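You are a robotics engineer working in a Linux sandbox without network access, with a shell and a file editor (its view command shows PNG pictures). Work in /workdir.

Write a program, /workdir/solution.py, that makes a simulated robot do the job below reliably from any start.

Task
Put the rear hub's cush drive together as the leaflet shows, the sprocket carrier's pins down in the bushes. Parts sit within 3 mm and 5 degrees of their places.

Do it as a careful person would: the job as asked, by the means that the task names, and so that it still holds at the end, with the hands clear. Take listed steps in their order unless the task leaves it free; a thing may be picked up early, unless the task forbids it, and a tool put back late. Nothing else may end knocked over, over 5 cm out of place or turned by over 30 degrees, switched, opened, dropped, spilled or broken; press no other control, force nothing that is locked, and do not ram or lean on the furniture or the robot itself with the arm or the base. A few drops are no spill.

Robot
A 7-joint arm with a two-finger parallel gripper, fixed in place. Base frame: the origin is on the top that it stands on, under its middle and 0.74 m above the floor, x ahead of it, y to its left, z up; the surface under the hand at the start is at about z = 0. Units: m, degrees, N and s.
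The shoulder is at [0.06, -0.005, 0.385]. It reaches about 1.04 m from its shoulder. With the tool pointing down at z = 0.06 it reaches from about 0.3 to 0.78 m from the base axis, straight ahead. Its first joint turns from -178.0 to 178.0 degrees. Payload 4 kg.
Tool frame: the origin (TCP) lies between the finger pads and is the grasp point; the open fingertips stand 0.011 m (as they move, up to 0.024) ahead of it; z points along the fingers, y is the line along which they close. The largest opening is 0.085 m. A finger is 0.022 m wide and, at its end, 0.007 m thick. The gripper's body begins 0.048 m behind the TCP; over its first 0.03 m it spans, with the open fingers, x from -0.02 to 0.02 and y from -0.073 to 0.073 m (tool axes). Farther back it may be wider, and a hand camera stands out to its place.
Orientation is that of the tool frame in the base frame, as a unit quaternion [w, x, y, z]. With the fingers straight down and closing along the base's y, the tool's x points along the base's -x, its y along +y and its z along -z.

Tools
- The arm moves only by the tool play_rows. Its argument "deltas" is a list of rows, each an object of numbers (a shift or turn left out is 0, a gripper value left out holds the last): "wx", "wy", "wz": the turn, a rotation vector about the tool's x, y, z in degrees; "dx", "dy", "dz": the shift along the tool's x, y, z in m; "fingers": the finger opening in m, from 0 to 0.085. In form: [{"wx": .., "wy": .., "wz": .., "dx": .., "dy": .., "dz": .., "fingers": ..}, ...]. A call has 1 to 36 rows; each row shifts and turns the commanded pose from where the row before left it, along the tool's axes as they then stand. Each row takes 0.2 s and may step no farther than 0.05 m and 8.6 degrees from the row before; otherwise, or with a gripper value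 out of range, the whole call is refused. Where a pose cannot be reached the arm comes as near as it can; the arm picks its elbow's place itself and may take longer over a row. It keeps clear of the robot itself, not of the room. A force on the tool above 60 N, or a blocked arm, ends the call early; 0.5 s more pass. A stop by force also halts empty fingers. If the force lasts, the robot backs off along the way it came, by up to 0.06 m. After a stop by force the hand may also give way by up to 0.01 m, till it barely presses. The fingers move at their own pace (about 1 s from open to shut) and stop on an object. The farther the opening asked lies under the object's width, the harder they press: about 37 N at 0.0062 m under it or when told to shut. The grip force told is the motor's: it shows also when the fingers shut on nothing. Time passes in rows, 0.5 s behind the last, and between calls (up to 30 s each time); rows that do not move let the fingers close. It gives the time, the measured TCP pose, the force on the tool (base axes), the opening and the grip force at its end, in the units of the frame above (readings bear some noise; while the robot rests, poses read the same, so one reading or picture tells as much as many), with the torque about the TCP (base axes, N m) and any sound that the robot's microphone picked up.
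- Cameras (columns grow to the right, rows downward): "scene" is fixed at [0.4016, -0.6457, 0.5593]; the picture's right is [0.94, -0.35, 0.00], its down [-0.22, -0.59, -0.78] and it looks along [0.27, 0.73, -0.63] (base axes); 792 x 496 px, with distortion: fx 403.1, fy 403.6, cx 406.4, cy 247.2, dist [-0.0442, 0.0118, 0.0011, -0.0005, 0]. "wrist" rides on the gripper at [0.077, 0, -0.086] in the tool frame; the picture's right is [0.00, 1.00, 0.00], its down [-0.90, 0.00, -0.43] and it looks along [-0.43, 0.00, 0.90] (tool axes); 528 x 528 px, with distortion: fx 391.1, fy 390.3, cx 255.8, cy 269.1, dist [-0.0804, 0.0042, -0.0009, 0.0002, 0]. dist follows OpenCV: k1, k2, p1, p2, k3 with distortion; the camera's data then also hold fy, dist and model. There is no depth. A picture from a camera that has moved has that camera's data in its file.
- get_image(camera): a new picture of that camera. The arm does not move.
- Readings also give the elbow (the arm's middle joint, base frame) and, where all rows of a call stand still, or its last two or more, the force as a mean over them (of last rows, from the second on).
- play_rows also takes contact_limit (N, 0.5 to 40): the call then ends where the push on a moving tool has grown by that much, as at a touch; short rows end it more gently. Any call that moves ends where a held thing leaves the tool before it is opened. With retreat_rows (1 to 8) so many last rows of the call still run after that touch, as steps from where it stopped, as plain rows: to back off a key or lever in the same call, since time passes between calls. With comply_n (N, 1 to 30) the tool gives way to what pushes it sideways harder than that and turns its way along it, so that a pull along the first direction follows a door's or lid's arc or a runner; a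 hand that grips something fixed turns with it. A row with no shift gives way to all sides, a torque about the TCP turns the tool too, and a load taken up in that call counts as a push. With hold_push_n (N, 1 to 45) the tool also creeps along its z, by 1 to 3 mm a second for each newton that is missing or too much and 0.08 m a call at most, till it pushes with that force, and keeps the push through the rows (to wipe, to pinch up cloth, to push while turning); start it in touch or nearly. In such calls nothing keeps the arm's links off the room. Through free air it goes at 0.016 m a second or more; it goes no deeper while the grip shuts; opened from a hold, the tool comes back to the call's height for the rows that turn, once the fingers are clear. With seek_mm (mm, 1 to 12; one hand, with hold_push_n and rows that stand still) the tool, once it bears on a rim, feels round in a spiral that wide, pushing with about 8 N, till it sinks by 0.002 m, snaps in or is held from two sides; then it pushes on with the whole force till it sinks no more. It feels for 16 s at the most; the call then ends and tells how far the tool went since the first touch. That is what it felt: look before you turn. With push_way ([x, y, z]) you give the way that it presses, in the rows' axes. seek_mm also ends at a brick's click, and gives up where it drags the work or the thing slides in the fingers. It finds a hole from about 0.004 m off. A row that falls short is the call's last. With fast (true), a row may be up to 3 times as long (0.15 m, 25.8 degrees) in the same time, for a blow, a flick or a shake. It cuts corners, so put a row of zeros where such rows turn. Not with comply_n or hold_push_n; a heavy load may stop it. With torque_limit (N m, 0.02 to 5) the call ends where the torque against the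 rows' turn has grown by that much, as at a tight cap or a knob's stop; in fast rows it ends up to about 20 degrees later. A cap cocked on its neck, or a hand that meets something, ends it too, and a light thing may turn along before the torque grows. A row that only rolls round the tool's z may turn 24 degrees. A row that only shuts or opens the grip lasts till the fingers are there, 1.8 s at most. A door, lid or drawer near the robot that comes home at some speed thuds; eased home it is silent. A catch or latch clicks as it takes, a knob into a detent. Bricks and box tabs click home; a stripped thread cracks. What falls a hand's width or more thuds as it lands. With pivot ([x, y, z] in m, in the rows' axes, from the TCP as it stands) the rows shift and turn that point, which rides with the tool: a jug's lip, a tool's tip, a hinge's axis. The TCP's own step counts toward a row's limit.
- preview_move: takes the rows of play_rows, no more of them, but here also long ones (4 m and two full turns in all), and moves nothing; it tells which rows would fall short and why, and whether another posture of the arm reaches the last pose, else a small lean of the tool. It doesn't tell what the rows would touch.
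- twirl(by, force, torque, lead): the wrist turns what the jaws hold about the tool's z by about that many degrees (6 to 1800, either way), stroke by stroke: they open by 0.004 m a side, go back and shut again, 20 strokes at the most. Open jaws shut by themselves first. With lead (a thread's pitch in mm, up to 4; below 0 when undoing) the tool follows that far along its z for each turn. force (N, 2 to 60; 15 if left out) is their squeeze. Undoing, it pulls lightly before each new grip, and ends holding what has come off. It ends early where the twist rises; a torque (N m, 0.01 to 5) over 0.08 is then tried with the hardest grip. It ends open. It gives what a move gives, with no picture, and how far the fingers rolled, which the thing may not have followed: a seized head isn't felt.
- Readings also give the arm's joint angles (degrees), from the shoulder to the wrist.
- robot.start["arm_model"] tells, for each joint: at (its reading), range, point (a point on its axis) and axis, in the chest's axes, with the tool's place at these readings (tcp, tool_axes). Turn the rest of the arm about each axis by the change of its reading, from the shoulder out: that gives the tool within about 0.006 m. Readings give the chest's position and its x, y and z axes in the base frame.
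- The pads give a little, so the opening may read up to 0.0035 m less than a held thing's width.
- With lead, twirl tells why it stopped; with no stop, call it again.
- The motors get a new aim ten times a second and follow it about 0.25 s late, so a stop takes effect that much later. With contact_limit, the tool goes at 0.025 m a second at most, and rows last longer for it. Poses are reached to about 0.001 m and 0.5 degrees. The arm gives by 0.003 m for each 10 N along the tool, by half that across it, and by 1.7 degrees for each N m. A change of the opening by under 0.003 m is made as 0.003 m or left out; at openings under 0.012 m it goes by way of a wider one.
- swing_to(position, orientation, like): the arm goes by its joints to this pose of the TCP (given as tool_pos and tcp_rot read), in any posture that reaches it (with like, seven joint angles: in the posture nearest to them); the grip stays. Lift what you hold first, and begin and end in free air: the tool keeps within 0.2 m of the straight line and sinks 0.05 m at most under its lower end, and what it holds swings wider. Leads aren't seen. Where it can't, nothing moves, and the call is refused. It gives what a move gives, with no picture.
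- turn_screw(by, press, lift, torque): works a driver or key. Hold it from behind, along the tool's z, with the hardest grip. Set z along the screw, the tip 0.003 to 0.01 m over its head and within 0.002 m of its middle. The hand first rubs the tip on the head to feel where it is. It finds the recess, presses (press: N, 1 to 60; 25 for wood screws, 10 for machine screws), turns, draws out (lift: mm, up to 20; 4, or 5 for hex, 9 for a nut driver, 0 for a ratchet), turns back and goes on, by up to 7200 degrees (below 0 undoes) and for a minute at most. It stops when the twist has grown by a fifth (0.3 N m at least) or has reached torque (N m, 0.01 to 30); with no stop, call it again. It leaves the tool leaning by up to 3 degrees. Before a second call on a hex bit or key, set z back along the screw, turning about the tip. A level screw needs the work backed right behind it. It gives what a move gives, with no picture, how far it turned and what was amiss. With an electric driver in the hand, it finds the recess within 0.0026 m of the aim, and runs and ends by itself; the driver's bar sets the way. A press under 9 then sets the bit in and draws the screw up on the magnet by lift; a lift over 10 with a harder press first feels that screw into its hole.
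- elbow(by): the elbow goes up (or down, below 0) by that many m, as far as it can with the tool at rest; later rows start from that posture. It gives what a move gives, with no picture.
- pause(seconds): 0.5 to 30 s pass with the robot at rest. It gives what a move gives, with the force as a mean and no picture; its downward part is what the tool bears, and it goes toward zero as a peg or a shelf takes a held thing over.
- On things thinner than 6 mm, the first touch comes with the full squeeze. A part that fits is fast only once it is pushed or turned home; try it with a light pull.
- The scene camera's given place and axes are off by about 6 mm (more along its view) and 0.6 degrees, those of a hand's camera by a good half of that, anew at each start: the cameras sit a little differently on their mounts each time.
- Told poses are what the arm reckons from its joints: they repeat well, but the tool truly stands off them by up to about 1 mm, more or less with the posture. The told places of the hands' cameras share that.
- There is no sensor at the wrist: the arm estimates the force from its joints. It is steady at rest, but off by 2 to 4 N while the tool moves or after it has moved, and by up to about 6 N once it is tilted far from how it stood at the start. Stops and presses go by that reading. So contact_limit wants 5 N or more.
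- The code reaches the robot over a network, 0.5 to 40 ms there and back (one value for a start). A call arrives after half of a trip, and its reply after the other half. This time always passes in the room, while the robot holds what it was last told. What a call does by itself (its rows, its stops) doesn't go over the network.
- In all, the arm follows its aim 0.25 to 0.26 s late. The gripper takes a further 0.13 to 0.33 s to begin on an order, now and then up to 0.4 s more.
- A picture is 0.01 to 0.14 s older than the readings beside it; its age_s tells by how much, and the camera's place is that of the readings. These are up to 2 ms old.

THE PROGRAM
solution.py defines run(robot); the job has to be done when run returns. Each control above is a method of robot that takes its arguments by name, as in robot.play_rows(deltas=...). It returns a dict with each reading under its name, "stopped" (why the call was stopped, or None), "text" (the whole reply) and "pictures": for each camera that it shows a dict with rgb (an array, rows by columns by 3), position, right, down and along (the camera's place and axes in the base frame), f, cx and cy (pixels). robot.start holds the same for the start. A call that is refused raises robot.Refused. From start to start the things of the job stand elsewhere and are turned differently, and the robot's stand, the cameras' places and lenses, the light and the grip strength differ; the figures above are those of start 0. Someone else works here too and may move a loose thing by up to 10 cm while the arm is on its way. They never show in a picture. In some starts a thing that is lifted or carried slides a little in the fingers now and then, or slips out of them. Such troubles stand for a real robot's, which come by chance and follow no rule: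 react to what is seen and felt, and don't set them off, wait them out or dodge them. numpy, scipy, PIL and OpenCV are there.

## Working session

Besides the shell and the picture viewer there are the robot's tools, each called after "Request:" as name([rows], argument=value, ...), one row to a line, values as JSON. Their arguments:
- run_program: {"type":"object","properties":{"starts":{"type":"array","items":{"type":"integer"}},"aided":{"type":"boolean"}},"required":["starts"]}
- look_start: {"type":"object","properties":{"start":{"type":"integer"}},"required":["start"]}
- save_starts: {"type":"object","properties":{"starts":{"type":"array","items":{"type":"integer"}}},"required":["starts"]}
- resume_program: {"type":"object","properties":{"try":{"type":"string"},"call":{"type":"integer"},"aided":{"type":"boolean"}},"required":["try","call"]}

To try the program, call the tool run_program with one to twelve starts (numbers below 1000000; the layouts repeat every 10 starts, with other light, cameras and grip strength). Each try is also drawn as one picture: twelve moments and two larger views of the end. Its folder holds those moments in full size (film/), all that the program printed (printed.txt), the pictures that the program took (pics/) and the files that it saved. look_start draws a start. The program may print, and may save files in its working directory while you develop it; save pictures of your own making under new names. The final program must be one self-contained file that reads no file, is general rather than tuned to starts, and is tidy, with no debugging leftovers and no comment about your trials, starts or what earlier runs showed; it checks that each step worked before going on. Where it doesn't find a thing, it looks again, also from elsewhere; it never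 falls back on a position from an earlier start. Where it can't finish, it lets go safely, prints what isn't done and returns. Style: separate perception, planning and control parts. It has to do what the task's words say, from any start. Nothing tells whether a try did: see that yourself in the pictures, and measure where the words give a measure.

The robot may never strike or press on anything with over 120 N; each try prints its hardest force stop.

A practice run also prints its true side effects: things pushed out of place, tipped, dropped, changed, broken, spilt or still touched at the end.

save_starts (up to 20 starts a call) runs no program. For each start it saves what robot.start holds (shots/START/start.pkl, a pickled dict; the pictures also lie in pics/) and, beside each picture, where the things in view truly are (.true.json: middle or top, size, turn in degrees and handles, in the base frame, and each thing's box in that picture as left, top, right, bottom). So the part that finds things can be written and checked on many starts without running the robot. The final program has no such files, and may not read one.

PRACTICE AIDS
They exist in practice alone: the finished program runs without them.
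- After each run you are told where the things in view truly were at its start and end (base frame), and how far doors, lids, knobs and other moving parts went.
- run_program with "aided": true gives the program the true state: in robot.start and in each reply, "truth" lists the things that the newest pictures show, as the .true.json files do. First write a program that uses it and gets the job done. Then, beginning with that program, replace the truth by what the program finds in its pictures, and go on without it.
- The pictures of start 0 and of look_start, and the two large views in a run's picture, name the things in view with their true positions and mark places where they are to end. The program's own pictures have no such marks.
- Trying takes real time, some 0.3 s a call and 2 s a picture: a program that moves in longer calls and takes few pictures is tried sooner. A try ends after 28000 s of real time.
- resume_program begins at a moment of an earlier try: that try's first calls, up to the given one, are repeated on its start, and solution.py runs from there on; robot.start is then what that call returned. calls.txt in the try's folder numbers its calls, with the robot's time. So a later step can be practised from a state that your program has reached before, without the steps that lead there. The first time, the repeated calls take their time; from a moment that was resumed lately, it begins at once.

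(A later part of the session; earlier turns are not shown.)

```bash
cd /workdir && sed -n 520,640p src/b_perception.py; cat src/c_planning.py
```

```text
    top = picture.onto(picture.project(carrier.pos + SPROCKET_FACE * carrier.axis), height + SPROCKET_FACE)
    return fit(replace(carrier, pos=top - SPROCKET_FACE * carrier.axis), picture, [], 0.003, leeway(0.005, 0.0001, 2, 5))


def overlap(part, other, picture):
    """The share of the smaller of two parts' outlines that the other covers in a picture."""
    hulls = [cv2.convexHull(picture.project(body.outline_points()).astype(np.float32)) for body in (part, other)]
    return cv2.intersectConvexConvex(*hulls)[0] / max(min(map(cv2.contourArea, hulls)), 1.0)


def belief(part, picture, blockers):
    """How sure a picture is of a part that was not expected there: by its whole outline and its colours."""
    if part.kind is CARRIER:
        return agreement(part, picture)
    edges, seen, marks = support(part, picture, blockers)
    sure = marks.sum() / max(seen.sum(), 1) * ramp(seen.mean(), 0.65, 0.85) * colour_match(part, picture, blockers)
    sure *= 1.0 if rests_flat(part) else 0.8
    if sure and not len(skin_of(part, picture.position)[1]):
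        along, across = edges[:, 6:9] @ part.axis, edges[:, 6:9] @ np.cross(part.axis, picture.position - part.pos)
        borders = [along > 0.5, along < -0.5, (abs(along) < 0.5) & (across > 0), (abs(along) < 0.5) & (across < 0)]
        weakest = sorted(marks[border].sum() / max(border.sum(), 1) for border in borders)
        sure *= ramp(weakest[0] if part.kind is BUSH else weakest[1], 0.04, 0.16)
    return sure


def measure_at_rest(body, picture, blockers, prior=None):
    """A body measured anew close to where it was, or None if it does not show there."""
    seen = fit(body, picture, blockers, 0.004, resting_prior(body) if prior is None else prior)
    colour = colour_match(seen, picture, blockers) if body.kind in SMALL_KINDS else 1.0
    seen.mark = agreement(seen, picture, blockers) * (0.4 + 0.6 * colour)
    return seen if seen.mark > 0.2 else None


def measure_in_hand(part, picture):
    """The tool-frame pose of a part between the pads, where it may have slid or swung; None if it does not show."""
    position, axes, _ = picture.hand
    frame = np.kron(np.eye(2), axes)
    prior = frame @ np.diag(1 / np.array([0.002, 0.0004, 0.003, *np.radians([0.5, 4, 4])]) ** 2) @ frame.T
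    held, best, best_mark = part.into(position, axes), None, 0.24
    for swing in (0, 15, -15):
        for slide in (0.0, 0.005, 0.01):
            guess = held.out_of(np.zeros(3), turn("y", swing)).out_of(position - slide * UP, axes)
            seen = fit(guess, picture, [], 0.003, prior)
            if agreement(seen, picture) > best_mark:
                best, best_mark = seen.into(position, axes), agreement(seen, picture)
        if best_mark > 0.35:
            break
    return best


def follow_parts(picture, scene):
    """Measure the known loose parts anew and forget those that ought to show but don't. Gives those that show."""
    shown = []
    for part in list(scene.loose):
        blockers = scene.solids(without=part)
        in_view = share_in_view(part, picture, blockers) * (np.linalg.norm(part.pos - picture.position) < 0.45)
        seen = measure_at_rest(part, picture, blockers) if in_view > 0.4 else None
        if seen or in_view > 0.8:
            scene.loose.remove(part)
        if seen:
            scene.loose.append(seen)
            shown.append(seen)
    return shown


def update_parts(picture, scene, fallen_parts):
    """Bring the scene's loose parts up to date: follow the known ones, then add those that are new."""
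    shown = follow_parts(picture, scene)

    def same_thing(part, other):
        if CARRIER in (part.kind, other.kind):
            return part.kind is other.kind
        return overlap(part, other, picture) > 0.3 if other in shown else np.linalg.norm(part.pos - other.pos) < 0.025

    def admit(candidates):
        blockers = scene.fixtures() + scene.large_bodies()
        rated = [replace(part, mark=belief(part, picture, blockers)) for part in candidates]
        for part in sorted(rated, key=lambda part: -part.mark):
            rivals = [other for other in scene.loose if same_thing(part, other)]
            least = 0.21 + 0.15 * ramp(-scene.board.margin(part.pos), 0.08, 0.2)
            if part.mark > max([least] + [rival.mark + 0.03 for rival in rivals if rival in shown]):
                scene.loose = [other for other in scene.loose if other not in rivals] + [part]
                shown.append(part)

    if CARRIER in scene.wanted() and not any(part.kind is CARRIER and part.mark > 0.35 for part in shown):
        admit(find_carrier(picture, scene))
    admit(find_small_parts(picture, scene))
    if fallen_parts and scene.missing():
        admit(find_fallen_parts(picture, scene))
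    for kind in SMALL_KINDS:
        surplus = sorted((part for part in scene.loose if part.kind is kind), key=lambda part: -part.mark)[scene.wanted().count(kind):]
        scene.loose = [part for part in scene.loose if part not in surplus or part.mark > 0.35]


def update_seats(picture, scene):
    """Count those seats as filled that a close picture shows with their parts right down in them."""
    for index, seat in enumerate(scene.seats):
        ready = seat.target.kind in (TUBE, BUSH) or scene.filled >= set(range(index))
        sight = picture.position - seat.target.pos
        if index in scene.filled or not ready or np.linalg.norm(sight) > 0.36 or unit(sight)[2] < 0.7:
            continue
        blockers = [scene.hub, *scene.fitted()]
        seen = fit(seat.target, picture, blockers, 0.003, leeway(0.001, 0.003, 1, 5))
        if agreement(seen, picture, blockers) > 0.32 and seat.holds(seen):
            scene.filled.add(index)
            scene.loose = [part for part in scene.loose if np.linalg.norm(part.pos - seen.pos) > 0.015]
# =============================================================================
# Planning
#
# A tool pose is [x, y, z, heading, roll, lean]; arrays may hold many of them.
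# The heading is that of the tool's -x and a positive lean points the fingers
# that way. Headings lie within one turn below the arm's azimuth, which keeps
# moves between them away from the last joint's end stop.
# =============================================================================

FINGERS_DOWN = np.diag([-1.0, 1.0, -1.0])
SHOULDER = np.array([0.06, 0.0, 0.385])
UPPER_ARM, FOREARM, WRIST_TO_TCP = 0.4208, 0.3143, 0.3095
TRANSIT_MARGIN = 0.012
TRANSIT_FLOOR = 0.06        # clears a small part that stands where none is known
STANDOFF = 0.06
DETOUR = 2.5                # the cost of first shifting a part to where it is easier to get at
SURVEYED_BORDER = 0.35      # farther from the board, the bench counts as blocked up to the leaflet's height


def tool_axes(poses):
    angles = np.asarray(poses)[..., 3:] * [1, 1, -1]
    return turn("ZXY", angles) @ FINGERS_DOWN


def azimuth(points):
    """Direction from the shoulder, continuous all round the arm's front and sides."""
    return np.degrees(np.arctan2(points[..., 1] - SHOULDER[1], points[..., 0] - SHOULDER[0]))


def as_poses(positions, axes, near=None):
    angles = Rotation.from_matrix(axes @ FINGERS_DOWN).as_euler("ZXY", degrees=True) * [1, 1, -1]
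    middle = azimuth(positions - WRIST_TO_TCP * axes[..., 2]) - 180 if near is None else near
    angles[..., 0] = middle + wrap(angles[..., 0] - middle)
    return np.concatenate([np.broadcast_to(positions, angles.shape), angles], axis=-1)


def shifted(poses, by):
    moved = np.array(poses, float)
    moved[..., :3] += by
    return moved


def backed_off(poses, by):
    return shifted(poses, -by * tool_axes(poses)[..., 2])


def steps_between(way, stride, twist):
    """Poses along the straight legs of a way, no farther apart than a stride and a twist."""
    poses = [np.asarray(way[0], float)[None]]
    for a, b in zip(way, way[1:]):
        count = np.ceil(max(np.linalg.norm(b[:3] - a[:3]) / stride,
                            np.hypot(abs(b[3] - a[3]) + abs(b[5] - a[5]) / 2, np.linalg.norm(b[4:] - a[4:])) / twist))
        poses.append(np.linspace(a, b, int(count) + 1)[1:])
    return np.vstack(poses)


def elbow_and_wrist(poses):
    """Where the arm's middle joints are with the elbow at its highest."""
    wrist = backed_off(poses, WRIST_TO_TCP)[..., :3]
    span = np.linalg.norm(wrist - SHOULDER, axis=-1, keepdims=True)
    out = (wrist - SHOULDER) / span
    cosine = np.clip((span ** 2 + FOREARM ** 2 - UPPER_ARM ** 2) / (2 * span * FOREARM), -1, 1)
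    return wrist - FOREARM * (cosine * out + np.sqrt(1 - cosine ** 2) * np.cross(unit(np.cross(UP, out)), out)), wrist


def strain(poses, slack=0.0):
    """How awkward poses are for the arm with its elbow up; infinite where they are out of reach."""
    axes = tool_axes(poses)
    tool_y, tool_z = axes[..., 1], axes[..., 2]
    elbow, wrist = elbow_and_wrist(poses)
    span = np.linalg.norm(wrist - SHOULDER, axis=-1)
    sideways = unit(np.cross(UP, wrist - SHOULDER))
    forearm = unit(wrist - elbow)
    hinge = np.cross(forearm, tool_z)
    bend = np.degrees(np.arccos(np.clip(np.sum(forearm * tool_z, -1), -1, 1)))
    inward_bend = np.degrees(np.arcsin(np.clip(np.sum(hinge * sideways, -1), -1, 1)))
    hinge = hinge + 0.4 * sideways
    twist = np.degrees(np.arctan2(np.sum(np.cross(tool_y, hinge) * tool_z, -1), np.sum(tool_y * hinge, -1)))
    rough = poses[..., 3] - azimuth(wrist)
    last_joint = np.abs(180 + rough + wrap(twist - rough))
    cost = (np.maximum(span - 0.69, 0) / 0.03 + np.maximum(0.28 - span, 0) / 0.03 + np.maximum(bend - 95, 0) / 15
            + np.maximum(last_joint - 110, 0) / 30 + np.maximum(15 - inward_bend, 0) / 25)
    within = ((span < 0.728 + 0.004 * slack) & (span > 0.252 - 0.006 * slack) & (bend < 112 + 4 * slack)
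              & (last_joint < 155 + 40 * slack) & (inward_bend > -25 - 15 * slack)
              & (np.linalg.norm(poses[..., :2] - SHOULDER[:2], axis=-1) > 0.2 - 0.03 * slack))
    return np.where(within, cost, np.inf)


@lru_cache(maxsize=None)
def hand_points(opening_mm):
    """Points on the hand's skin and the extra room that each needs for its spacing."""
    points, padding = [], []
    for index, box in enumerate(finger_boxes(opening_mm / 1000) + HAND_BOXES):
        spacing, pad = (0.006, 0.0) if index < 2 else (0.01, 0.001) if index < 6 else (0.022, 0.006)
        grid = np.array(list(product(*[np.linspace(a, b, int(np.ceil(abs(b - a) / spacing)) + 1) for a, b in box])))
        skin = np.any([np.isclose(grid[:, i], end) for i in range(3) for end in box[i]], axis=0)
        points.append(grid[skin])
        padding.append(np.full(skin.sum(), pad))
    return np.vstack(points), np.concatenate(padding)


def hand_at(poses, opening, held=None):
    """The points of the hand, and of what it holds, at each pose, with their padding."""
    points, padding = hand_points(round(opening * 1000))
    if held:
        outline = held.outline_points()
        points, padding = np.vstack([points, outline]), np.append(padding, np.full(len(outline), 0.002))
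    return points @ np.swapaxes(tool_axes(poses), 1, 2) + poses[:, None, :3], padding


def room_at(scene, points, without=None, berth=0.0):
    """Distance of points from the nearest obstacle; parts count as wider by the berth."""
    surveyed = scene.board.margin(points) + SURVEYED_BORDER if scene.board else np.full(points.shape[:-1], -1.0)
    gaps = [points[..., 2], corner_distance(surveyed, points[..., 2] - LEAFLET_HEIGHT),
            *[thing.distance(points) for thing in scene.fixtures()]]
    if scene.leaflet:
        gaps += [scene.leaflet.distance(points) - 0.002, LEAFLET_DEPTH - scene.leaflet.local(points)[..., 0]]
    gap = np.min(gaps, axis=0)
    low_down = points[..., 2] < 0.16
    for body in scene.bodies(without):
        gap[low_down] = np.minimum(gap[low_down], body.distance(points[low_down]) - berth)
    return gap


def clearance(scene, poses, opening, held=None, without=None, berth=0.0):
    """The least room round the hand, and round what it holds, at each pose."""
    poses, room = np.atleast_2d(poses), []
    for some in np.array_split(poses, len(poses) // 100 + 1):
        points, padding = hand_at(some, opening, held)
        room.append((room_at(scene, points, without, berth) - padding).min(axis=1))
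    return np.concatenate(room)


def plan_route(scene, start, goal, opening, held=None):
    """The lowest clear way between two poses, as a list of poses, or None."""
    margin = min(TRANSIT_MARGIN, clearance(scene, [start, goal], opening, held).min() - 0.002)
    ends = np.array([start, goal])
    ends[:, 2] += np.maximum(TRANSIT_FLOOR - hand_at(ends, opening, held)[0][..., 2].min(axis=1), 0.0)
    for rise in (None, 0.0, 0.02, 0.04, 0.07, 0.11, 0.16, 0.24):
        a, b = ends.copy()
        if rise is not None:
            a[2] = b[2] = max(a[2], b[2]) + rise
        middle = (a + b) / 2
        middle[:2] = SHOULDER[:2] + 0.48 * unit(middle[:2] - SHOULDER[:2])
        for via in ([], [np.append(b[:3], a[3:])], [np.append(a[:3], b[3:])],
                    [np.append(middle[:3], a[3:]), np.append(middle[:3], b[3:])]):
            way = [start, a, *via, b, goal]
            poses = steps_between(way, 0.015, 6)
            if np.isfinite(strain(poses[1:], slack=1)).all() and clearance(scene, poses, opening, held).min() >= margin:
                return way
    return None


def effort(poses, start):
    """A small cost for turning the hand away from how it stands."""
    return np.linalg.norm(poses[..., 3:] - start[3:], axis=-1) / 300


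def best_first(costs, count=8):
    return [index for index in np.argsort(costs)[:count] if np.isfinite(costs[index])]


@dataclass(eq=False)
class View:
    """A wish for a picture. The slant is the angle between the line of sight and the vertical."""
    target: np.ndarray
    distance: float
    slant: float = 10.0
    heading: float = None
    fallen_parts: bool = False      # whether to look on top of the hub and the carrier, too


def plan_views(scene, view, start):
    """Poses, best first, from which the hand camera has the view's target above the open fingers."""
    sight = unit(np.array([-0.3, 0.0, 0.95]))
    axes = tool_axes(np.array([[0, 0, 0, h, 0, lean] for h in range(0, 360, 15) for lean in range(-48, 25, 8)], float))
    cameras = view.target - view.distance * axes @ sight
    poses = as_poses(cameras - axes @ CAMERA_IN_TOOL, axes)
    cost = strain(poses) + np.abs(np.degrees(np.arccos(-(axes @ sight)[:, 2])) - view.slant) / 15
    cost += effort(poses, start) if view.heading is None else np.abs(wrap(poses[:, 3] - view.heading)) / 25
    keep = np.isfinite(cost)
    poses, cameras, cost = poses[keep], cameras[keep], cost[keep]
    if not len(poses):
        return []
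    cost[clearance(scene, poses, FULL_OPENING) < 0.02] = np.inf
    if scene.leaflet:
        cost[scene.leaflet.distance(np.linspace(view.target, cameras, 12)).min(axis=0) < 0] = np.inf
    return [poses[index] for index in best_first(cost)]


def plan_search(scene):
    """Rounds of views: over the board, along its edges, on top of the hub and the carrier, then farther out."""
    def grid(xs, ys, distance, slant):
        spots = scene.board.to_world(list(product(xs, ys, [0.0])))
        return [View(spot, distance, slant) for spot in spots if np.linalg.norm(spot[:2] - SHOULDER[:2]) > 0.18]

    yield grid((-0.22, 0.0, 0.22), [0.0], 0.4, 5)
    yield grid((-0.3, -0.1, 0.1, 0.3), (-0.15, 0.15), 0.27, 10)
    yield [View(body.pos, 0.22, 15, azimuth(body.pos) + heading, fallen_parts=True)
           for body in scene.large_bodies() for heading in (-120, -240)]
    yield grid((-0.45, -0.22, 0.0, 0.22, 0.45), (-0.3, 0.3), 0.32, 20) + grid((-0.45, 0.45), (-0.1, 0.1), 0.32, 20)


@dataclass(eq=False)
class Grasp:
    pose: np.ndarray
    width: float        # of the part between the pads
    opening: float      # of the jaws on the way in
    held: Body          # the part in the tool frame, its z towards the end that is to be the top
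    cost: float

    def following(self, before, after):
        """The same grasp on a part whose measured pose has changed a little."""
        axis = after.axis * np.sign(after.axis @ before.axis)
        swing = Rotation.align_vectors([axis], [before.axis])[0].as_matrix()
        position = after.pos + swing @ (self.pose[:3] - before.pos)
        return replace(self, pose=as_poses(position, swing @ tool_axes(self.pose), near=self.pose[3]))


def side_grips(part, ends, spins, lean, height, beyond=0.0):
    """Grips across a part that aim at a height on its axis and reach a little beyond it.

    Each is the part's frame, the tool's axes and the fingertips' place in that frame, and the width.
    """
    for end, spin in product(ends, spins):
        frame = part.rot if part.kind is CARRIER else frame_along(end * part.axis)
        axes = turn("ZY", [spin, -lean]) @ FINGERS_DOWN
        yield frame, axes, height * UP + beyond * axes[:, 2], 2 * part.kind.radius


def end_grips(part):
    """Grips on a lying part's two faces."""
    for end, spin, beyond in product((1, -1), range(0, 360, 15), (0.007, 0.003, -0.002)):
        axes = turn("ZX", [spin, 90])
        yield frame_along(end * part.axis), axes, beyond * axes[:, 2], part.kind.length


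def grips_for(part, purpose):
    """Grips to 'fit' a part in its seat, to 'stand' it on end or to 'shift' it as it lies; each with a cost."""
    up = 1 if part.axis[2] >= 0 else -1
    if purpose == "fit":
        for lean in range(-32, 33, 8):
            depth = part.kind.grip_depth - 0.007 * abs(np.sin(np.radians(lean)))
            for grip in side_grips(part, [up], range(0, 360, 15), lean, part.kind.length / 2 - depth):
                yield *grip, abs(lean) / 12
        return
    spins = [side + roll for side in (0, 180) for roll in (-18, -12, -6, 0, 6, 12, 18)]
    leans = (-58, -52, -46, 26, 32, 38, 44) if purpose == "stand" else range(-90, 91, 15)
    places = {(-0.003, 0.002): 0.0, (-0.004, -0.001): 0.3, (-0.005, -0.004): 0.9, (0.001, 0.002): 0.3}
    for lean, (height, beyond) in product(leans, places):
        cost = places[height, beyond]
        if purpose == "stand":
            lowest = height - beyond * np.cos(np.radians(lean)) - PAD_HALF_WIDTH * abs(np.sin(np.radians(lean)))
            if lowest < 0.003 - part.kind.length / 2:
                continue
            cost += abs(lean - 38) / 20 if lean > 0 else 0.8 + abs(lean + 52) / 15
        for grip in side_grips(part, (1, -1), spins if part.tilt > 45 else range(0, 360, 15), lean, height, beyond):
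            yield *grip, cost
    if purpose == "shift" and part.tilt > 45:
        for grip in end_grips(part):
            yield *grip, 0.5


def plan_grasps(scene, part, purpose, start):
    """Clear grasps within reach, best first."""
    frames, local, tips, widths, cost = map(np.array, zip(*grips_for(part, purpose)))
    axes = frames @ local
    tcps = tips - np.array([fingertip_reach(width) for width in widths])[:, None] * local[..., 2]
    downward = np.flatnonzero((axes[:, 2, 2] < -0.4) & (np.abs(axes[:, 2, 1]) < 0.45))
    if not len(downward):
        return []
    poses = as_poses(part.pos + np.einsum("nij,nj->ni", frames, tcps)[downward], axes[downward])
    cost = (cost[downward] + strain(poses) + 0.3 * strain(backed_off(poses, STANDOFF), slack=1)
            + np.abs(poses[:, 4]) / 10 + effort(poses, start))
    for failed in scene.misgrips:
        cost += 1.5 * (np.linalg.norm(poses[:, :3] - failed[:3], axis=1) < 0.02) * (effort(poses, failed) < 0.1)
    ranked = []
    for i in best_first(cost, 400):
        k = downward[i]
        if len(ranked) >= 8 and cost[i] > sorted(grasp.cost for grasp in ranked)[7]:
            break
        for extra, penalty in ((0.016, 0.0), (0.008, 1.0)):
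            opening = widths[k] + extra
            closing = shifted(poses[i], (fingertip_reach(widths[k]) - fingertip_reach(opening)) * axes[k, :, 2])
            way = [closing] + [backed_off(poses[i], by) for by in (0.012, 0.03, STANDOFF)] + [shifted(poses[i], 0.03 * UP)]
            room = clearance(scene, way, opening, without=part).min()
            if room > 0.0012:
                sight_line = np.linspace(part.pos, poses[i, :3] + axes[k] @ CAMERA_IN_TOOL, 25)
                penalty += (max(0.005 - room, 0) / 0.002 + 2 * ramp(room_at(scene, sight_line, without=part).min(), 0.008, 0.0)
                            + ramp(clearance(scene, way, opening, without=part, berth=0.01).min(), 0.0, -0.008))
                held = Body(part.kind, -tcps[k] @ local[k], local[k].T)
                ranked.append(Grasp(poses[i], widths[k], opening, held, cost[i] + penalty))
                break
    return sorted(ranked, key=lambda grasp: grasp.cost)[:8]


def plan_pick(scene, kind, start, last_resort=False):
    """The part to take on the way to fitting one of a kind, and what for; None if there is none.

    As a last resort come parts that the hand has missed often, and the neighbours of those that it can't get at.
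    """
    def misgrips(part):
        return sum(np.linalg.norm(pose[:2] - part.pos[:2]) < 0.04 for pose in scene.misgrips)

    def rank(part):
        away = np.linalg.norm(part.pos[:2] - scene.hub.pos[:2])
        return misgrips(part) // 2, away > HUB_FLANGE, part.tilt > 30, away

    def cost(part, purpose):
        return min((grasp.cost for grasp in plan_grasps(scene, part, purpose, start)), default=np.inf)

    parts = sorted((part for part in scene.loose if part.kind is kind and (last_resort or misgrips(part) < 4)), key=rank)
    if last_resort:
        parts += [other for part in parts for other in scene.loose if other.kind is not kind and other.distance(part.pos) < 0.06]
    for part in parts:
        purpose = "fit" if part.tilt < 30 else "stand"
        direct = cost(part, purpose)
        if direct > DETOUR and part.kind is not CARRIER and cost(part, "shift") + DETOUR < direct:
            return part, "shift"
        if np.isfinite(direct):
            return part, purpose
    return None


def pose_to_hold(held, target, near=None):
    """The tool pose that brings a held part to a target pose."""
    axes = target.rot @ held.rot.T
    return as_poses(target.pos - axes @ held.pos, axes, near)


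def plan_hovers(scene, held, seat, start, width, height):
    """Poses, best first, that hold a part upright with its foot at a height over its seat's mouth."""
    kind = held.kind
    spins = seat.target.yaw + np.arange(0, 360, 72 if kind is CARRIER else 15)
    centre = np.append(seat.target.pos[:2], seat.mouth + height + kind.length / 2)
    poses = np.array([pose_to_hold(held, Body(kind, centre, turn("z", spin))) for spin in spins])
    entered = shifted(poses, -(height + 0.008) * UP)
    room = clearance(scene, entered, width + 0.01)
    cost = strain(poses) + effort(poses, start) + np.where(room > 0.001, np.maximum(0.004 - room, 0) / 0.002, np.inf)
    return [poses[index] for index in best_first(cost)]


def plan_set_downs(scene, held, rot, start, width):
    """Poses, best first, that rest a held part, turned from rot about the vertical, on a free spot of the board."""
    grid = np.array(list(product(*[np.arange(0.035 - side / 2, side / 2 - 0.03, 0.02) for side in BOARD_SIZE], [0.0])))
    spots = scene.board.to_world(grid)
    outline = Body(held.kind, np.zeros(3), rot).outline_points()
    spots[:, 2] = BOARD_TOP - outline[:, 2].min()
    girth = np.linalg.norm(outline[:, :2], axis=1).max()
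    to_edge = (BOARD_SIZE / 2 - np.abs(grid[:, :2])).min(axis=1)
    room = np.min([to_edge, *[body.distance(spots) for body in scene.bodies()]], axis=0) - girth
    reach = np.linalg.norm(spots[:, :2] - SHOULDER[:2], axis=1)
    cost = (np.where(room > 0.015, np.maximum(0.05 - room, 0) / 0.015, np.inf) + np.maximum(np.abs(reach - 0.52) - 0.1, 0) / 0.03
            + np.linalg.norm(spots[:, :2] - start[:2], axis=1) / 0.3)
    chosen = best_first(cost, 25)
    if not chosen:
        return []
    poses = np.array([pose_to_hold(held, Body(held.kind, spots[index], turn("z", spin) @ rot))
                      for index in chosen for spin in range(0, 360, 20)])
    cost = np.repeat(cost[chosen], 18) + strain(poses) + effort(poses, start)
    chosen = best_first(cost, 150)
    if not chosen:
        return []
    poses, cost = poses[chosen], cost[chosen]
    cost += np.maximum(0.12 - room_at(scene, elbow_and_wrist(poses)[1]), 0) / 0.03
    cost[clearance(scene, poses, width + 0.016, berth=0.012) < 0.001] = np.inf
    return [poses[index] for index in best_first(cost)]
```

```bash
cd /workdir && cat src/d_control.py
```

```text
# =============================================================================
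# Control
# =============================================================================

class Setback(Exception):
    """A step did not work out; the job looks again and retries."""


class Arm:
    """Moves the tool along ways of poses and keeps track of the commanded pose."""

    def __init__(self, robot):
        self.robot = robot
        self.reading = robot.start
        position, axes = self.frame
        self.aim = as_poses(position, axes, near=azimuth(position) + self.reading["joint angles"][6] - 180)
        self.mount = np.zeros(6)    # error of the hand camera's told place

    @property
    def frame(self):
        w, x, y, z = self.reading["tcp_rot"]
        return np.array(self.reading["tool_pos"], float), Rotation.from_quat([x, y, z, w]).as_matrix()

    @property
    def pose(self):
        return as_poses(*self.frame, near=self.aim[3])

    @property
    def opening(self):
        return self.reading["width"]

    @staticmethod
    def rows(poses):
        axes = tool_axes(poses)
        shifts = np.einsum("nij,ni->nj", axes[:-1], np.diff(poses[:, :3], axis=0))
        turns = Rotation.from_matrix(np.swapaxes(axes[:-1], 1, 2) @ axes[1:]).as_rotvec(degrees=True)
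        return [dict(zip(("dx", "dy", "dz", "wx", "wy", "wz"), map(float, row))) for row in np.hstack([shifts, turns])]

    def play(self, rows, **options):
        try:
            self.reading = self.robot.play_rows(deltas=rows, **options)
        except self.robot.Refused as refusal:
            self.aim = self.pose
            raise Setback(f"a move was refused ({refusal})") from refusal

    def can_follow(self, way):
        poses = steps_between([self.aim, *way], 0.5, 25)
        if len(poses) < 2:
            return True
        try:
            return "fall short" not in self.robot.preview_move(deltas=self.rows(poses[:37]))["text"]
        except self.robot.Refused:
            return False

    def follow(self, way, stride=0.04, opening=None):
        """Move through free air, easing at each corner. Raises a Setback short of the end."""
        poses = [self.aim]
        for pose in way:
            leg = steps_between([poses[-1], pose], stride, 7.5)[1:]
            if len(leg):
                poses += [(poses[-1] + leg[0]) / 2, *leg[:-1], (leg[-1] + (leg[-2] if len(leg) > 1 else leg[-1])) / 2, pose, pose]
        poses = np.array(poses + [poses[-1]])
        for first in range(0, len(poses) - 1, 36):
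            part = poses[first:first + 37]
            rows = self.rows(part)
            if opening is not None:
                rows[0]["fingers"] = float(opening)
            self.play(rows)
            self.aim = part[-1].copy()
            miss = self.pose - self.aim
            if self.reading["stopped"] or np.linalg.norm(miss[:3]) > 0.005 or np.abs(miss[3:]).max() > 2.5:
                self.aim = self.pose
                raise Setback(f"the arm stopped short ({self.reading['stopped'] or 'out of reach'})")
            self.aim += 0.3 * miss

    def feel(self, goal, force=8.0):
        """Move slowly and straight to a pose. Tells whether something stopped the tool first."""
        start = self.aim
        length = np.linalg.norm(goal[:3] - start[:3])
        poses = np.linspace(start, goal, min(int(length / 0.003) + 2, 37))
        self.play(self.rows(poses), contact_limit=force)
        share = (self.frame[0] - start[:3]) @ unit(goal[:3] - start[:3]) / max(length, 1e-6)
        stopped = bool(self.reading["stopped"]) or (1 - share) * length > 0.004
        self.aim = start + np.clip(share, 0, 1) * (goal - start) if stopped else goal.copy()
        return stopped

    def seek(self):
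        """Bear down lightly and feel round for a hole, then take the force off again."""
        down = -UP @ tool_axes(self.aim)
        self.play([{"dx": 0.0}] * 8, hold_push_n=10, push_way=down.tolist(), seek_mm=4)
        for _ in range(6):
            push = self.reading["wrist_force"][2]
            if push < 4:
                break
            self.play([dict(zip(("dx", "dy", "dz"), map(float, -0.0003 * push * down)))])
        self.aim = self.pose

    def set_jaws(self, opening):
        self.play([{"fingers": float(np.clip(opening, 0.0, FULL_OPENING))}])

    def wait(self, seconds):
        self.reading = self.robot.pause(seconds=seconds)

    def raise_elbow(self, allowed_sag):
        """Bring the elbow back up, away from the bench, if it has drifted down."""
        sag = elbow_and_wrist(self.aim)[0][2] - self.reading["elbow"][2]
        if sag > allowed_sag:
            with suppress(self.robot.Refused):
                self.reading = self.robot.elbow(by=float(sag))

    def look(self):
        data = self.robot.get_image(camera="wrist")["pictures"]["wrist"]
        return Picture(data, self.mount, hand=(*self.frame, self.opening))


class Job:
    """The steps of the assembly, each checked before the next."""

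    SETBACKS = 10       # in a row, before giving up
    HOVER = 0.012

    def __init__(self, robot):
        self.arm = Arm(robot)
        self.scene = Scene()
        self.grasp = None

    # --- moving -------------------------------------------------------------

    def travel(self, goals, openings=None, onward=lambda index: []):
        """Go to the first goal that has a clear way, also for the moves onward from it. Tells which."""
        held = self.grasp.held if self.grasp else None
        for allowed_sag in (0.04, 0.005) if goals else ():
            self.arm.raise_elbow(allowed_sag)
            for index, goal in enumerate(goals):
                jaws = openings[index] if openings else None
                way = plan_route(self.scene, self.arm.aim, goal, max(self.arm.opening, jaws or 0.0), held)
                if way is not None and self.arm.can_follow(way[1:] + onward(index)):
                    self.arm.follow(way[1:], stride=0.025 if held else 0.04, opening=jaws)
                    return index
        raise Setback("there is no clear way to the next pose")

    def rise(self, by):
        """Go straight up, drawing in towards the shoulder where the arm is at its full stretch."""
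        goal = shifted(self.arm.aim, by * UP)
        if not np.isfinite(strain(goal, slack=1)):
            goal = backed_off(shifted(self.arm.aim, by / 2 * UP), by / 2)
        if by > 0:
            self.arm.follow([goal], stride=0.012)

    def pictures(self, views):
        """Pictures from those of the views that can be reached."""
        for view in views:
            goals = plan_views(self.scene, view, self.arm.aim)
            try:
                self.travel(goals, [FULL_OPENING] * len(goals))
            except Setback:
                continue
            yield self.arm.look()

    # --- finding things -----------------------------------------------------

    def find_bench(self):
        """Find the hub, the board under it and the leaflet from high up. Gives the pictures that show them."""
        self.rise(0.35 - self.arm.aim[2])
        arc = SHOULDER * [1, 1, 0] + 0.42 * spokes(9, azimuth(self.arm.aim))[[0, 1, -1, 2, -2, 3, -3]]
        for first in self.pictures(View(spot, 0.55) for spot in arc):
            guess, pictures, hub, board, leaflet = find_hub(first), [first], None, None, None
            headings = azimuth(guess.pos) + np.array([-100, -260, -180]) if guess else []
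            for picture in self.pictures(View(guess.pos, 0.55, 0, heading) for heading in headings):
                pictures.append(picture)
                hub = find_hub(picture) or hub
                if hub and len(pictures) > 2:
                    board = find_board(pictures, hub)
                    leaflet = board and find_leaflet(pictures, board)
                if leaflet:
                    break
            if board:
                self.scene.hub, self.scene.board, self.scene.leaflet = hub, board, leaflet
                return pictures
        raise Setback("the hub and its board were not found")

    def calibrate_camera(self):
        """Look at the hub from all round to learn how the hand camera truly sits. Gives the pictures."""
        pictures, centre = [], self.scene.hub.pos
        wishes = ((-290, 0.24), (-215, 0.2), (-140, 0.24), (-65, 0.2), (-180, 0.3), (-100, 0.3), (-260, 0.3))
        for picture in self.pictures(View(centre, distance, 17, azimuth(centre) + heading) for heading, distance in wishes):
            pictures.append(picture)
            hub = calibrate(pictures, self.scene.hub) if len(pictures) >= 4 else None
            if hub:
                self.scene.hub = hub
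                return pictures
        raise Setback("the hand camera could not be calibrated on the hub")

    def survey(self):
        """Learn where everything stands."""
        scene = self.scene
        pictures = self.find_bench() + self.calibrate_camera()
        scene.board = find_board(pictures, scene.hub) or scene.board
        scene.leaflet = find_leaflet(pictures, scene.board) or scene.leaflet
        for picture in pictures:
            self.observe(picture)
        self.search(lambda: not scene.missing())

    def observe(self, picture, fallen_parts=False):
        update_seats(picture, self.scene)
        update_parts(picture, self.scene, fallen_parts)

    def look_at(self, view):
        for picture in self.pictures([view]):
            self.observe(picture, view.fallen_parts)

    def search(self, find):
        """Look over the bench, the nearest views of each round first, until find() gives something."""
        found = find()
        for views in plan_search(self.scene):
            while views and not found:
                views.sort(key=lambda view: np.linalg.norm(view.target[:2] - self.arm.aim[:2]))
                self.look_at(views.pop(0))
                found = find()
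        return found

    def confirm(self, indices):
        """Look at the hub, from other sides if need be, until these seats are seen to hold their parts."""
        self.scene.filled -= indices
        top = self.scene.seats[max(indices)].target
        views = [View(np.append(self.scene.hub.pos[:2], top.pos[2]), 0.2, 20, self.arm.aim[3] + swing) for swing in (0, 90, -90)]
        for picture in chain([self.arm.look()], self.pictures(views)):
            update_seats(picture, self.scene)
            if indices <= self.scene.filled:
                return
        raise Setback(f"the {self.scene.wanted()[0].name} is not down in its seat")

    # --- handling -----------------------------------------------------------

    def approach(self, part, purpose):
        """Bring the hand close to a part, looking at it again from there. Gives the part and its grasp."""
        for _ in range(3):
            grasps = plan_grasps(self.scene, part, purpose, self.arm.aim)
            grasp = grasps[self.travel([backed_off(g.pose, STANDOFF) for g in grasps], [g.opening for g in grasps],
                                       lambda i: [grasps[i].pose, shifted(grasps[i].pose, 0.03 * UP)])]
            self.observe(self.arm.look())
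            planned, part = part, self.scene.recognise(part)
            if part is None:
                raise Setback(f"the {planned.kind.name} is not as it was seen")
            grasp = grasp.following(planned, part)
            room = clearance(self.scene, steps_between([self.arm.aim, grasp.pose], 0.01, 5), grasp.opening, without=part)
            if np.linalg.norm(part.pos - planned.pos) < 0.008 and room.min() > 0.001:
                return part, grasp
        self.scene.misgrips.append(grasp.pose)
        raise Setback(f"there is no clear grasp on the {part.kind.name}")

    def close_on(self, part, grasp):
        """Put the fingers round a part, check in a picture that it is between them, and shut them on it."""
        self.arm.follow([backed_off(grasp.pose, 0.04)], stride=0.012)
        if self.arm.feel(grasp.pose):
            raise Setback(f"the hand met something on its way to the {part.kind.name}")
        picture, blockers = self.arm.look(), self.scene.solids(without=part)
        seen = measure_at_rest(part, picture, blockers)
        if seen is None and share_in_view(part, picture, blockers) > 0.5:
            raise Setback(f"the {part.kind.name} is not between the fingers")
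        pose = grasp.following(part, seen or part).pose
        if np.linalg.norm(pose[:2] - self.arm.pose[:2]) > 0.0015:
            self.arm.feel(pose)
        self.arm.set_jaws(0.0)
        if not -0.004 < self.arm.opening - grasp.width < 0.003:
            self.arm.set_jaws(grasp.opening)
            raise Setback(f"the jaws did not shut on the {part.kind.name}")

    def pick(self, part, purpose):
        part, grasp = self.approach(part, purpose)
        try:
            self.close_on(part, grasp)
        except Setback:
            self.scene.misgrips.append(grasp.pose)
            self.arm.follow([backed_off(self.arm.aim, 0.03)], stride=0.012)
            raise
        self.scene.loose.remove(part)
        self.grasp = grasp
        self.rise(0.05)

    @property
    def holding(self):
        return self.grasp is not None and self.arm.opening > self.grasp.width - 0.004

    @property
    def held_part(self):
        """The held part in the base frame."""
        if not self.holding:
            raise Setback(f"the {self.grasp.held.kind.name} slipped out of the fingers")
        return self.grasp.held.out_of(*self.arm.frame)

    def check_hold(self):
        """Measure how the part sits in the hand now. Gives the picture."""
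        picture = self.arm.look()
        self.grasp.held = measure_in_hand(self.held_part, picture) or self.grasp.held
        return picture

    def let_go(self):
        self.arm.set_jaws(self.grasp.width + 0.01)
        self.grasp = None
        self.rise(0.06)

    def set_down(self, upright):
        """Rest the held part on a free spot of the board, on end or lying as it is."""
        held, width = self.grasp.held, self.grasp.width
        poses = plan_set_downs(self.scene, held, np.eye(3), self.arm.aim, width) if upright else []
        poses = poses or plan_set_downs(self.scene, held, self.held_part.rot, self.arm.aim, width)
        pose = poses[self.travel([shifted(pose, 0.025 * UP) for pose in poses], onward=lambda i: [poses[i]])]
        target = held.out_of(pose[:3], tool_axes(pose))
        self.check_hold()
        pose = pose_to_hold(self.grasp.held, target, near=pose[3])
        self.arm.follow([shifted(pose, 0.012 * UP)], stride=0.012)
        self.arm.feel(shifted(pose, -0.004 * UP), force=6)
        self.scene.loose.append(replace(target, pos=np.append(self.held_part.pos[:2], target.pos[2])))
        self.let_go()

    def free_hand(self):
        """Put down what is held, on a free spot or else straight below, and lift the open hand."""
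        if self.holding:
            with suppress(Setback):
                self.set_down(upright=True)
        for _ in range(4):
            if not self.holding or self.arm.feel(shifted(self.arm.aim, -0.1 * UP), force=6):
                break
        if self.grasp:
            self.let_go()

    def line_up(self, index):
        """Bring the held part just over its seat, measuring both in the same picture."""
        scene, kind = self.scene, self.grasp.held.kind
        for _ in range(4):
            picture = self.check_hold()
            part, level = self.held_part, leeway(0.005, 1e-5, 0.01, 5)
            if kind in (TUBE, BUSH):
                scene.hub = measure_at_rest(scene.hub, picture, [part, *scene.fitted()], level) or scene.hub
            seat = scene.seats[index]
            centre = seat.target.pos[:2]
            if kind is SPACER:
                carrier = scene.seats[index - 1].target
                centre = (measure_at_rest(carrier, picture, [part], level) or carrier).pos[:2]
            spin = part.yaw + (wrap(seat.target.yaw - part.yaw, 72) if kind is CARRIER else 0.0)
            target = Body(kind, np.append(centre, seat.mouth + 0.005 + kind.length / 2), turn("z", spin))
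            pose = pose_to_hold(self.grasp.held, target, near=self.arm.aim[3])
            if np.linalg.norm(part.pos[:2] - centre) < 0.003 and part.tilt < 3:
                return self.arm.follow([pose], stride=0.006)
            self.arm.follow([shifted(pose, (self.HOVER - 0.005) * UP)], stride=0.006)
        raise Setback(f"the {kind.name} could not be lined up with its seat")

    def insert(self, index):
        """Lower the held part into its seat as far as the fingers allow, and let go of it."""
        kind, seat = self.grasp.held.kind, self.scene.seats[index]
        hovers = plan_hovers(self.scene, self.grasp.held, seat, self.arm.aim, self.grasp.width, self.HOVER)
        self.travel(hovers, onward=lambda i: [shifted(hovers[i], -0.03 * UP)])
        full = seat.mouth - (seat.target.pos[2] - kind.length / 2)
        enough = full - 0.004 if kind is CARRIER else 0.005

        def depth():
            return seat.mouth - (self.held_part.pos[2] - kind.length / 2)

        def lower():
            way = np.linspace(self.arm.aim, shifted(self.arm.aim, (depth() - full - 0.003) * UP), 40)
            free = np.cumprod(clearance(self.scene, way, self.grasp.width + 0.007) > 0.0015).sum()
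            self.arm.feel(way[max(free, 1) - 1])

        for attempt in range(4):
            self.line_up(index)
            lower()
            if attempt and depth() < enough:
                self.arm.seek()
            if depth() >= enough:
                return self.let_go()
            self.arm.follow([shifted(self.arm.aim, (depth() + self.HOVER) * UP)], stride=0.006)
        raise Setback(f"the {kind.name} did not go into its seat")

    # --- the job ------------------------------------------------------------

    def advance(self):
        """Fill the first empty seat, or get a part ready for that."""
        scene, kind = self.scene, self.scene.wanted()[0]
        choice = self.search(lambda: kind not in scene.wanted() or plan_pick(scene, kind, self.arm.aim))
        if kind not in scene.wanted():
            return
        choice = choice or plan_pick(scene, kind, self.arm.aim, last_resort=True)
        if not choice:
            raise Setback(f"no {kind.name} was found that can be grasped")
        part, purpose = choice
        self.pick(part, purpose)
        if purpose != "fit" or part.kind is not kind:
            return self.set_down(upright=purpose != "shift")
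        index = scene.next_seat()
        self.insert(index)
        self.confirm(scene.exposed(scene.filled | {index}))

    def recover(self):
        """Get the hand free and clear, and see where things are now."""
        spot = np.append(self.arm.pose[:2], 0.03)
        self.free_hand()
        self.rise(0.1 - self.arm.aim[2])
        self.look_at(View(spot, 0.24, 10, fallen_parts=True))
        if self.scene.missing():
            self.look_at(View(spot, 0.27, 15, self.arm.aim[3] + 120, fallen_parts=True))
        self.search(lambda: not self.scene.missing())

    def assemble(self):
        """Work on until all seats are filled, recovering from setbacks as long as the job gets on."""
        step, most_filled, setbacks, steps = self.survey, 0, 0, 0
        while step != self.advance or self.scene.wanted():
            try:
                step()
                step = self.advance
            except Setback as setback:
                print(f"Looking again: {setback}.")
                setbacks += 1
                step = step if step == self.survey else self.recover
            steps += 1
            if len(self.scene.filled) > most_filled:
                most_filled, setbacks, steps = len(self.scene.filled), 0, 0
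            if setbacks >= self.SETBACKS or steps >= 3 * self.SETBACKS:
                return

    def withdraw(self):
        with suppress(Setback):
            self.free_hand()
            self.rise(0.25 - self.arm.aim[2])


def run(robot):
    job = Job(robot)
    try:
        job.assemble()
    finally:
        job.withdraw()
    if job.scene.hub is None:
        print("Not done: the hub was not found, so nothing is fitted.")
    elif job.scene.wanted():
        print(f"Not done. Still to fit: {', '.join(kind.name for kind in job.scene.wanted())}.")
    else:
        print("The cush drive is together.")
```

```bash
cd /workdir && cat dev/dbg.py dev/load.py dev/sheet.py; cat /tmp/t22.py; ls runs | tail -20; ls
```

```text
# ---------------- debug wrapper (development only) ----------------
import pickle, time, traceback
LOG=[]; STATE={}; TRACE=[]; _print=print
def print(*a):
    s=' '.join(map(str,a)); TRACE.append(s)
    if s[:1] not in '[ ': _print(f"[c{STATE['calls']}]",s[:110])
KINDS={k.name:k for k in (TUBE,BUSH,SPACER,CARRIER,HUB)}
def body_of(t):
    k=KINDS[t['name']]; c=np.array(t['centre'],float)
    if k in (HUB,CARRIER): return Body(k,c,turn('z',t['yaw']+90))
    if 45<t['tilt']<135: return Body(k,c,frame_along(turn('z',t['yaw'])@[0,1.,0]))
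    return Body(k,c,np.eye(3))
def fmt(v):
    if isinstance(v,Body): return f"{v.kind.name.split()[-1]}{np.round(v.pos*1e3,1).tolist()}t{v.tilt:.1f}"
    if isinstance(v,np.ndarray): return str(np.round(v,3).tolist())
    if callable(v): return ''
    return str(v)
def traced(cls,name):
    f=getattr(cls,name)
    def g(self,*a,**k):
        STATE['tag']=name; STATE.setdefault('stack',[]).append(name)
        print(f"[{self.arm.reading['t']:.0f}s c{STATE['calls']}]{' '*len(STATE['stack'])}{name}",*[fmt(v) for v in a])
        try: return f(self,*a,**k)
        finally: STATE['stack'].pop()
    setattr(cls,name,g)
for n in ('find_bench','calibrate_camera','pick','set_down','insert','confirm','recover','withdraw','search'): traced(Job,n)
_observe=Job.observe
def observe(self,picture,*a):
    _observe(self,picture,*a)
    msg=''
    if STATE['truth']:
        T=[body_of(t) for t in STATE['truth'] if t['name'] in KINDS]
        same=lambda c,b:c.kind is b.kind and np.linalg.norm(c.pos-b.pos)<.007 and abs(c.axis@b.axis)>.9
        msg='FALSE '+str([fmt(c) for c in self.scene.loose if not any(same(c,b) for b in T)])
    print('      observe',len(self.scene.loose),sorted(self.scene.filled),[k.name[:5] for k in self.scene.missing()],msg if len(msg)>9 else '')
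Job.observe=observe
class Spy:
    def __init__(s,robot): s.r=robot; s.start=robot.start; s.Refused=robot.Refused; s.last=robot.start; STATE['calls']=0; STATE['truth']=robot.start.get('truth'); STATE['stack']=[]
    def __getattr__(s,name):
        def f(**k):
            o=getattr(s.r,name)(**k); STATE['calls']+=1
            if name=='get_image':
                STATE['truth']=o.get('truth'); job=STATE['job']; p=dict(o['pictures'][k['camera']])
                p['rgb']=cv2.imencode('.png',p['rgb'])[1]
                B=lambda b:(b.kind.name,b.pos.copy(),b.rot.copy())
                LOG.append(dict(call=STATE['calls'],tag='/'.join(STATE['stack']),pic=p,pos=s.last['tool_pos'],quat=s.last['tcp_rot'],width=s.last['width'],t=s.last['t'],truth=o.get('truth'),
                    mount=job.arm.mount.copy(),held=B(job.grasp.held) if job.grasp else None,filled=set(job.scene.filled),loose=[B(b) for b in job.scene.loose],
                    hub=job.scene.hub and B(job.scene.hub),board=job.scene.board and (job.scene.board.xy,job.scene.board.yaw),leaflet=job.scene.leaflet and (job.scene.leaflet.xy,job.scene.leaflet.yaw)))
            elif name=='preview_move':
                if 'fall short' in o['text']: print('      preview:',o['text'][:130])
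            else:
                s.last=o
                if o['stopped'] or 'contact_limit' in k or 'hold_push_n' in k or name=='elbow':
                    print('      ',name,'tcp',o['tool_pos'],'F',o['wrist_force'],'w',o['width'],'E',o['elbow'][2],'J',np.round(o['joint angles']).astype(int).tolist(),(o['stopped'] or '')[:60 if 'contact_limit' in k else 200])
                if any(w in o['text'] for w in ('thud','click','sound','heard')): print('      SOUND',o['text'][-150:])
            return o
        return f
_Job_init=Job.__init__
def _init(self,robot): _Job_init(self,robot); STATE['job']=self
Job.__init__=_init
_run=run
def run(robot):
    t0=time.time()
    try: _run(Spy(robot))
    except Exception: _print(traceback.format_exc())
    pickle.dump(LOG,open('log.pkl','wb')); open('trace.txt','w').write('\n'.join(TRACE)+'\n')
    print('real',round(time.time()-t0),'cpu',round(time.process_time()),'pictures',len(LOG))
import pickle,glob,sys,time,json
for f in ('a_model','b_perception','c_planning'): exec(open(f'/workdir/src/{f}.py').read(),globals())
np.set_printoptions(precision=3,suppress=True,linewidth=160)
KINDS={k.name:k for k in (TUBE,BUSH,SPACER,CARRIER,HUB)}
def body_of(t):
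    k=KINDS[t['name']]; c=np.array(t['centre'],float)
    if k in (HUB,CARRIER): return Body(k,c,turn('z',t['yaw']+90))
    if 45<t['tilt']<135: return Body(k,c,frame_along(turn('z',t['yaw'])@[0,1.,0]))
    return Body(k,c,np.eye(3))
def B(b): return b and Body(KINDS[b[0]],b[1],b[2])
def log(run): return pickle.load(open(run+'/log.pkl','rb'))
def hand_of(l):
    w,x,y,z=l['quat']; return np.array(l['pos'],float),Rotation.from_quat([x,y,z,w]).as_matrix(),l['width']
def rgb_of(l): return cv2.imdecode(l['pic']['rgb'],1)
def pic(l,mount): return Picture(dict(l['pic'],rgb=rgb_of(l)),mount,hand_of(l))
def truths(l): return [body_of(t) for t in l['truth'] if t['name'] in KINDS]
RUNS=sorted(r[:-8] for r in glob.glob('/workdir/runs/01[01]_*/log.pkl'))
def draw(im,p,b,col=(0,255,0),k=1):
    for u in p.project(edges_of(b,p.position)[:,:3]): cv2.circle(im,tuple((((u+.5)*k-.5)*8).astype(int)),6,col,-1,cv2.LINE_AA,3)
def sheet(ims,C,name='sheet'):
    ims=list(ims)
    while len(ims)%C: ims.append(ims[0]*0)
    cv2.imwrite(f'/workdir/pics/{name}.png',np.vstack([np.hstack(ims[i:i+C]) for i in range(0,len(ims),C)]))
def calibrated(r,L):
    import os
    if os.path.exists(r+'/mount.npy'): return np.load(r+'/mount.npy')
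    m=np.zeros(6); calibrate([pic(l,m) for l in L if l['tag'] in ('calibrate_camera','find_bench')],B(L[-1]['hub'])); np.save(r+'/mount.npy',m); return m
def scene_of(r,L,l):
    s=Scene(); hub=B(L[-1]['hub']); lay=json.load(open('/workdir/dev/layouts.json'))[int(r[-1])]
    s.hub=hub; s.board=Board(hub.pos[:2]+[.035,0],90); lf=[t for t in lay if 'leaflet' in t['name']][0]
    s.leaflet=Leaflet(np.array(lf['centre'][:2])-[.094,0],lf['yaw']+90); s.filled=set(l['filled']); return s
import pickle,sys,cv2,numpy as np
L=pickle.load(open(sys.argv[1]+'/log.pkl','rb')); idx=eval(sys.argv[2]); S=int(sys.argv[3]) if len(sys.argv)>3 else 400; C=1600//S
ims=[]
for i in idx:
    l=L[i]; im=cv2.resize(cv2.imdecode(l['pic']['rgb'],1)[...,::-1],(S,S),interpolation=cv2.INTER_AREA).copy()
    cv2.putText(im,f"{i} {l['tag']}",(4,14),0,.45,(0,255,0),1); ims.append(im)
while len(ims)%C: ims.append(ims[0]*0)
cv2.imwrite('pics/sheet.png',np.vstack([np.hstack(ims[i:i+C]) for i in range(0,len(ims),C)]))
exec(open('/workdir/dev/load.py').read())
full=face_edges(CARRIER).copy(); n=[32,60,120,90]; cuts=np.cumsum([0]+n); groups={k:full[a:b] for k,a,b in zip(('bore','disc','holes','bolts'),cuts,cuts[1:])}
groups['boss']=circle(.0243,.025,ANY,count=48); groups['all']=full
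res={}
for r in sorted(x[:-8] for x in glob.glob('/workdir/runs/01[0-9]_*/log.pkl')):
    if r.endswith('203'): continue
    L=log(r); m=L[-1]['mount'] if '012' in r else calibrated(r,L)
    for i,l in enumerate(L):
        T=[b for b in truths(l) if b.kind is CARRIER]
        if not T: continue
        c=T[0]; p=pic(l,m)
        if np.linalg.norm(c.pos-p.hand[0])>.125 or np.linalg.norm((c.pos-p.hand[0])[:2])>.01 or r[-1]=='8' and 6 not in l['filled']: continue
        blk=[b for b in truths(l) if b.kind is SPACER]
        face_edges=lambda k:full
        c0=fit(c,p,blk,.003,leeway(.005,1e-5,.01,5)); key=('held' if np.linalg.norm(c.pos-p.hand[0])<.045 else 'far')
        for k,e in groups.items():
            face_edges=lambda kk:e
            g=fit(c0,p,blk,.0015,leeway(.005,1e-5,.01,.01)); res.setdefault((key,k),[]).append(np.r_[(g.pos-c.pos)@p.hand[1]*1e3,(g.pos-c0.pos)@p.hand[1]*1e3][[0,1,3,4]])
for k in sorted(res): v=np.array(res[k]); print(k,len(v),v.mean(0).round(2),v.std(0).round(2))
002_start8
004_start2
005_start2
006_start12
007_start0
008_start2
009_start2
010_start2
011_start101
011_start103
011_start104
011_start107
011_start108
011_start109
012_start200
012_start202
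012_start203
012_start208
build.sh
dev
pics
runs
shots
solution.py
src
start0
```

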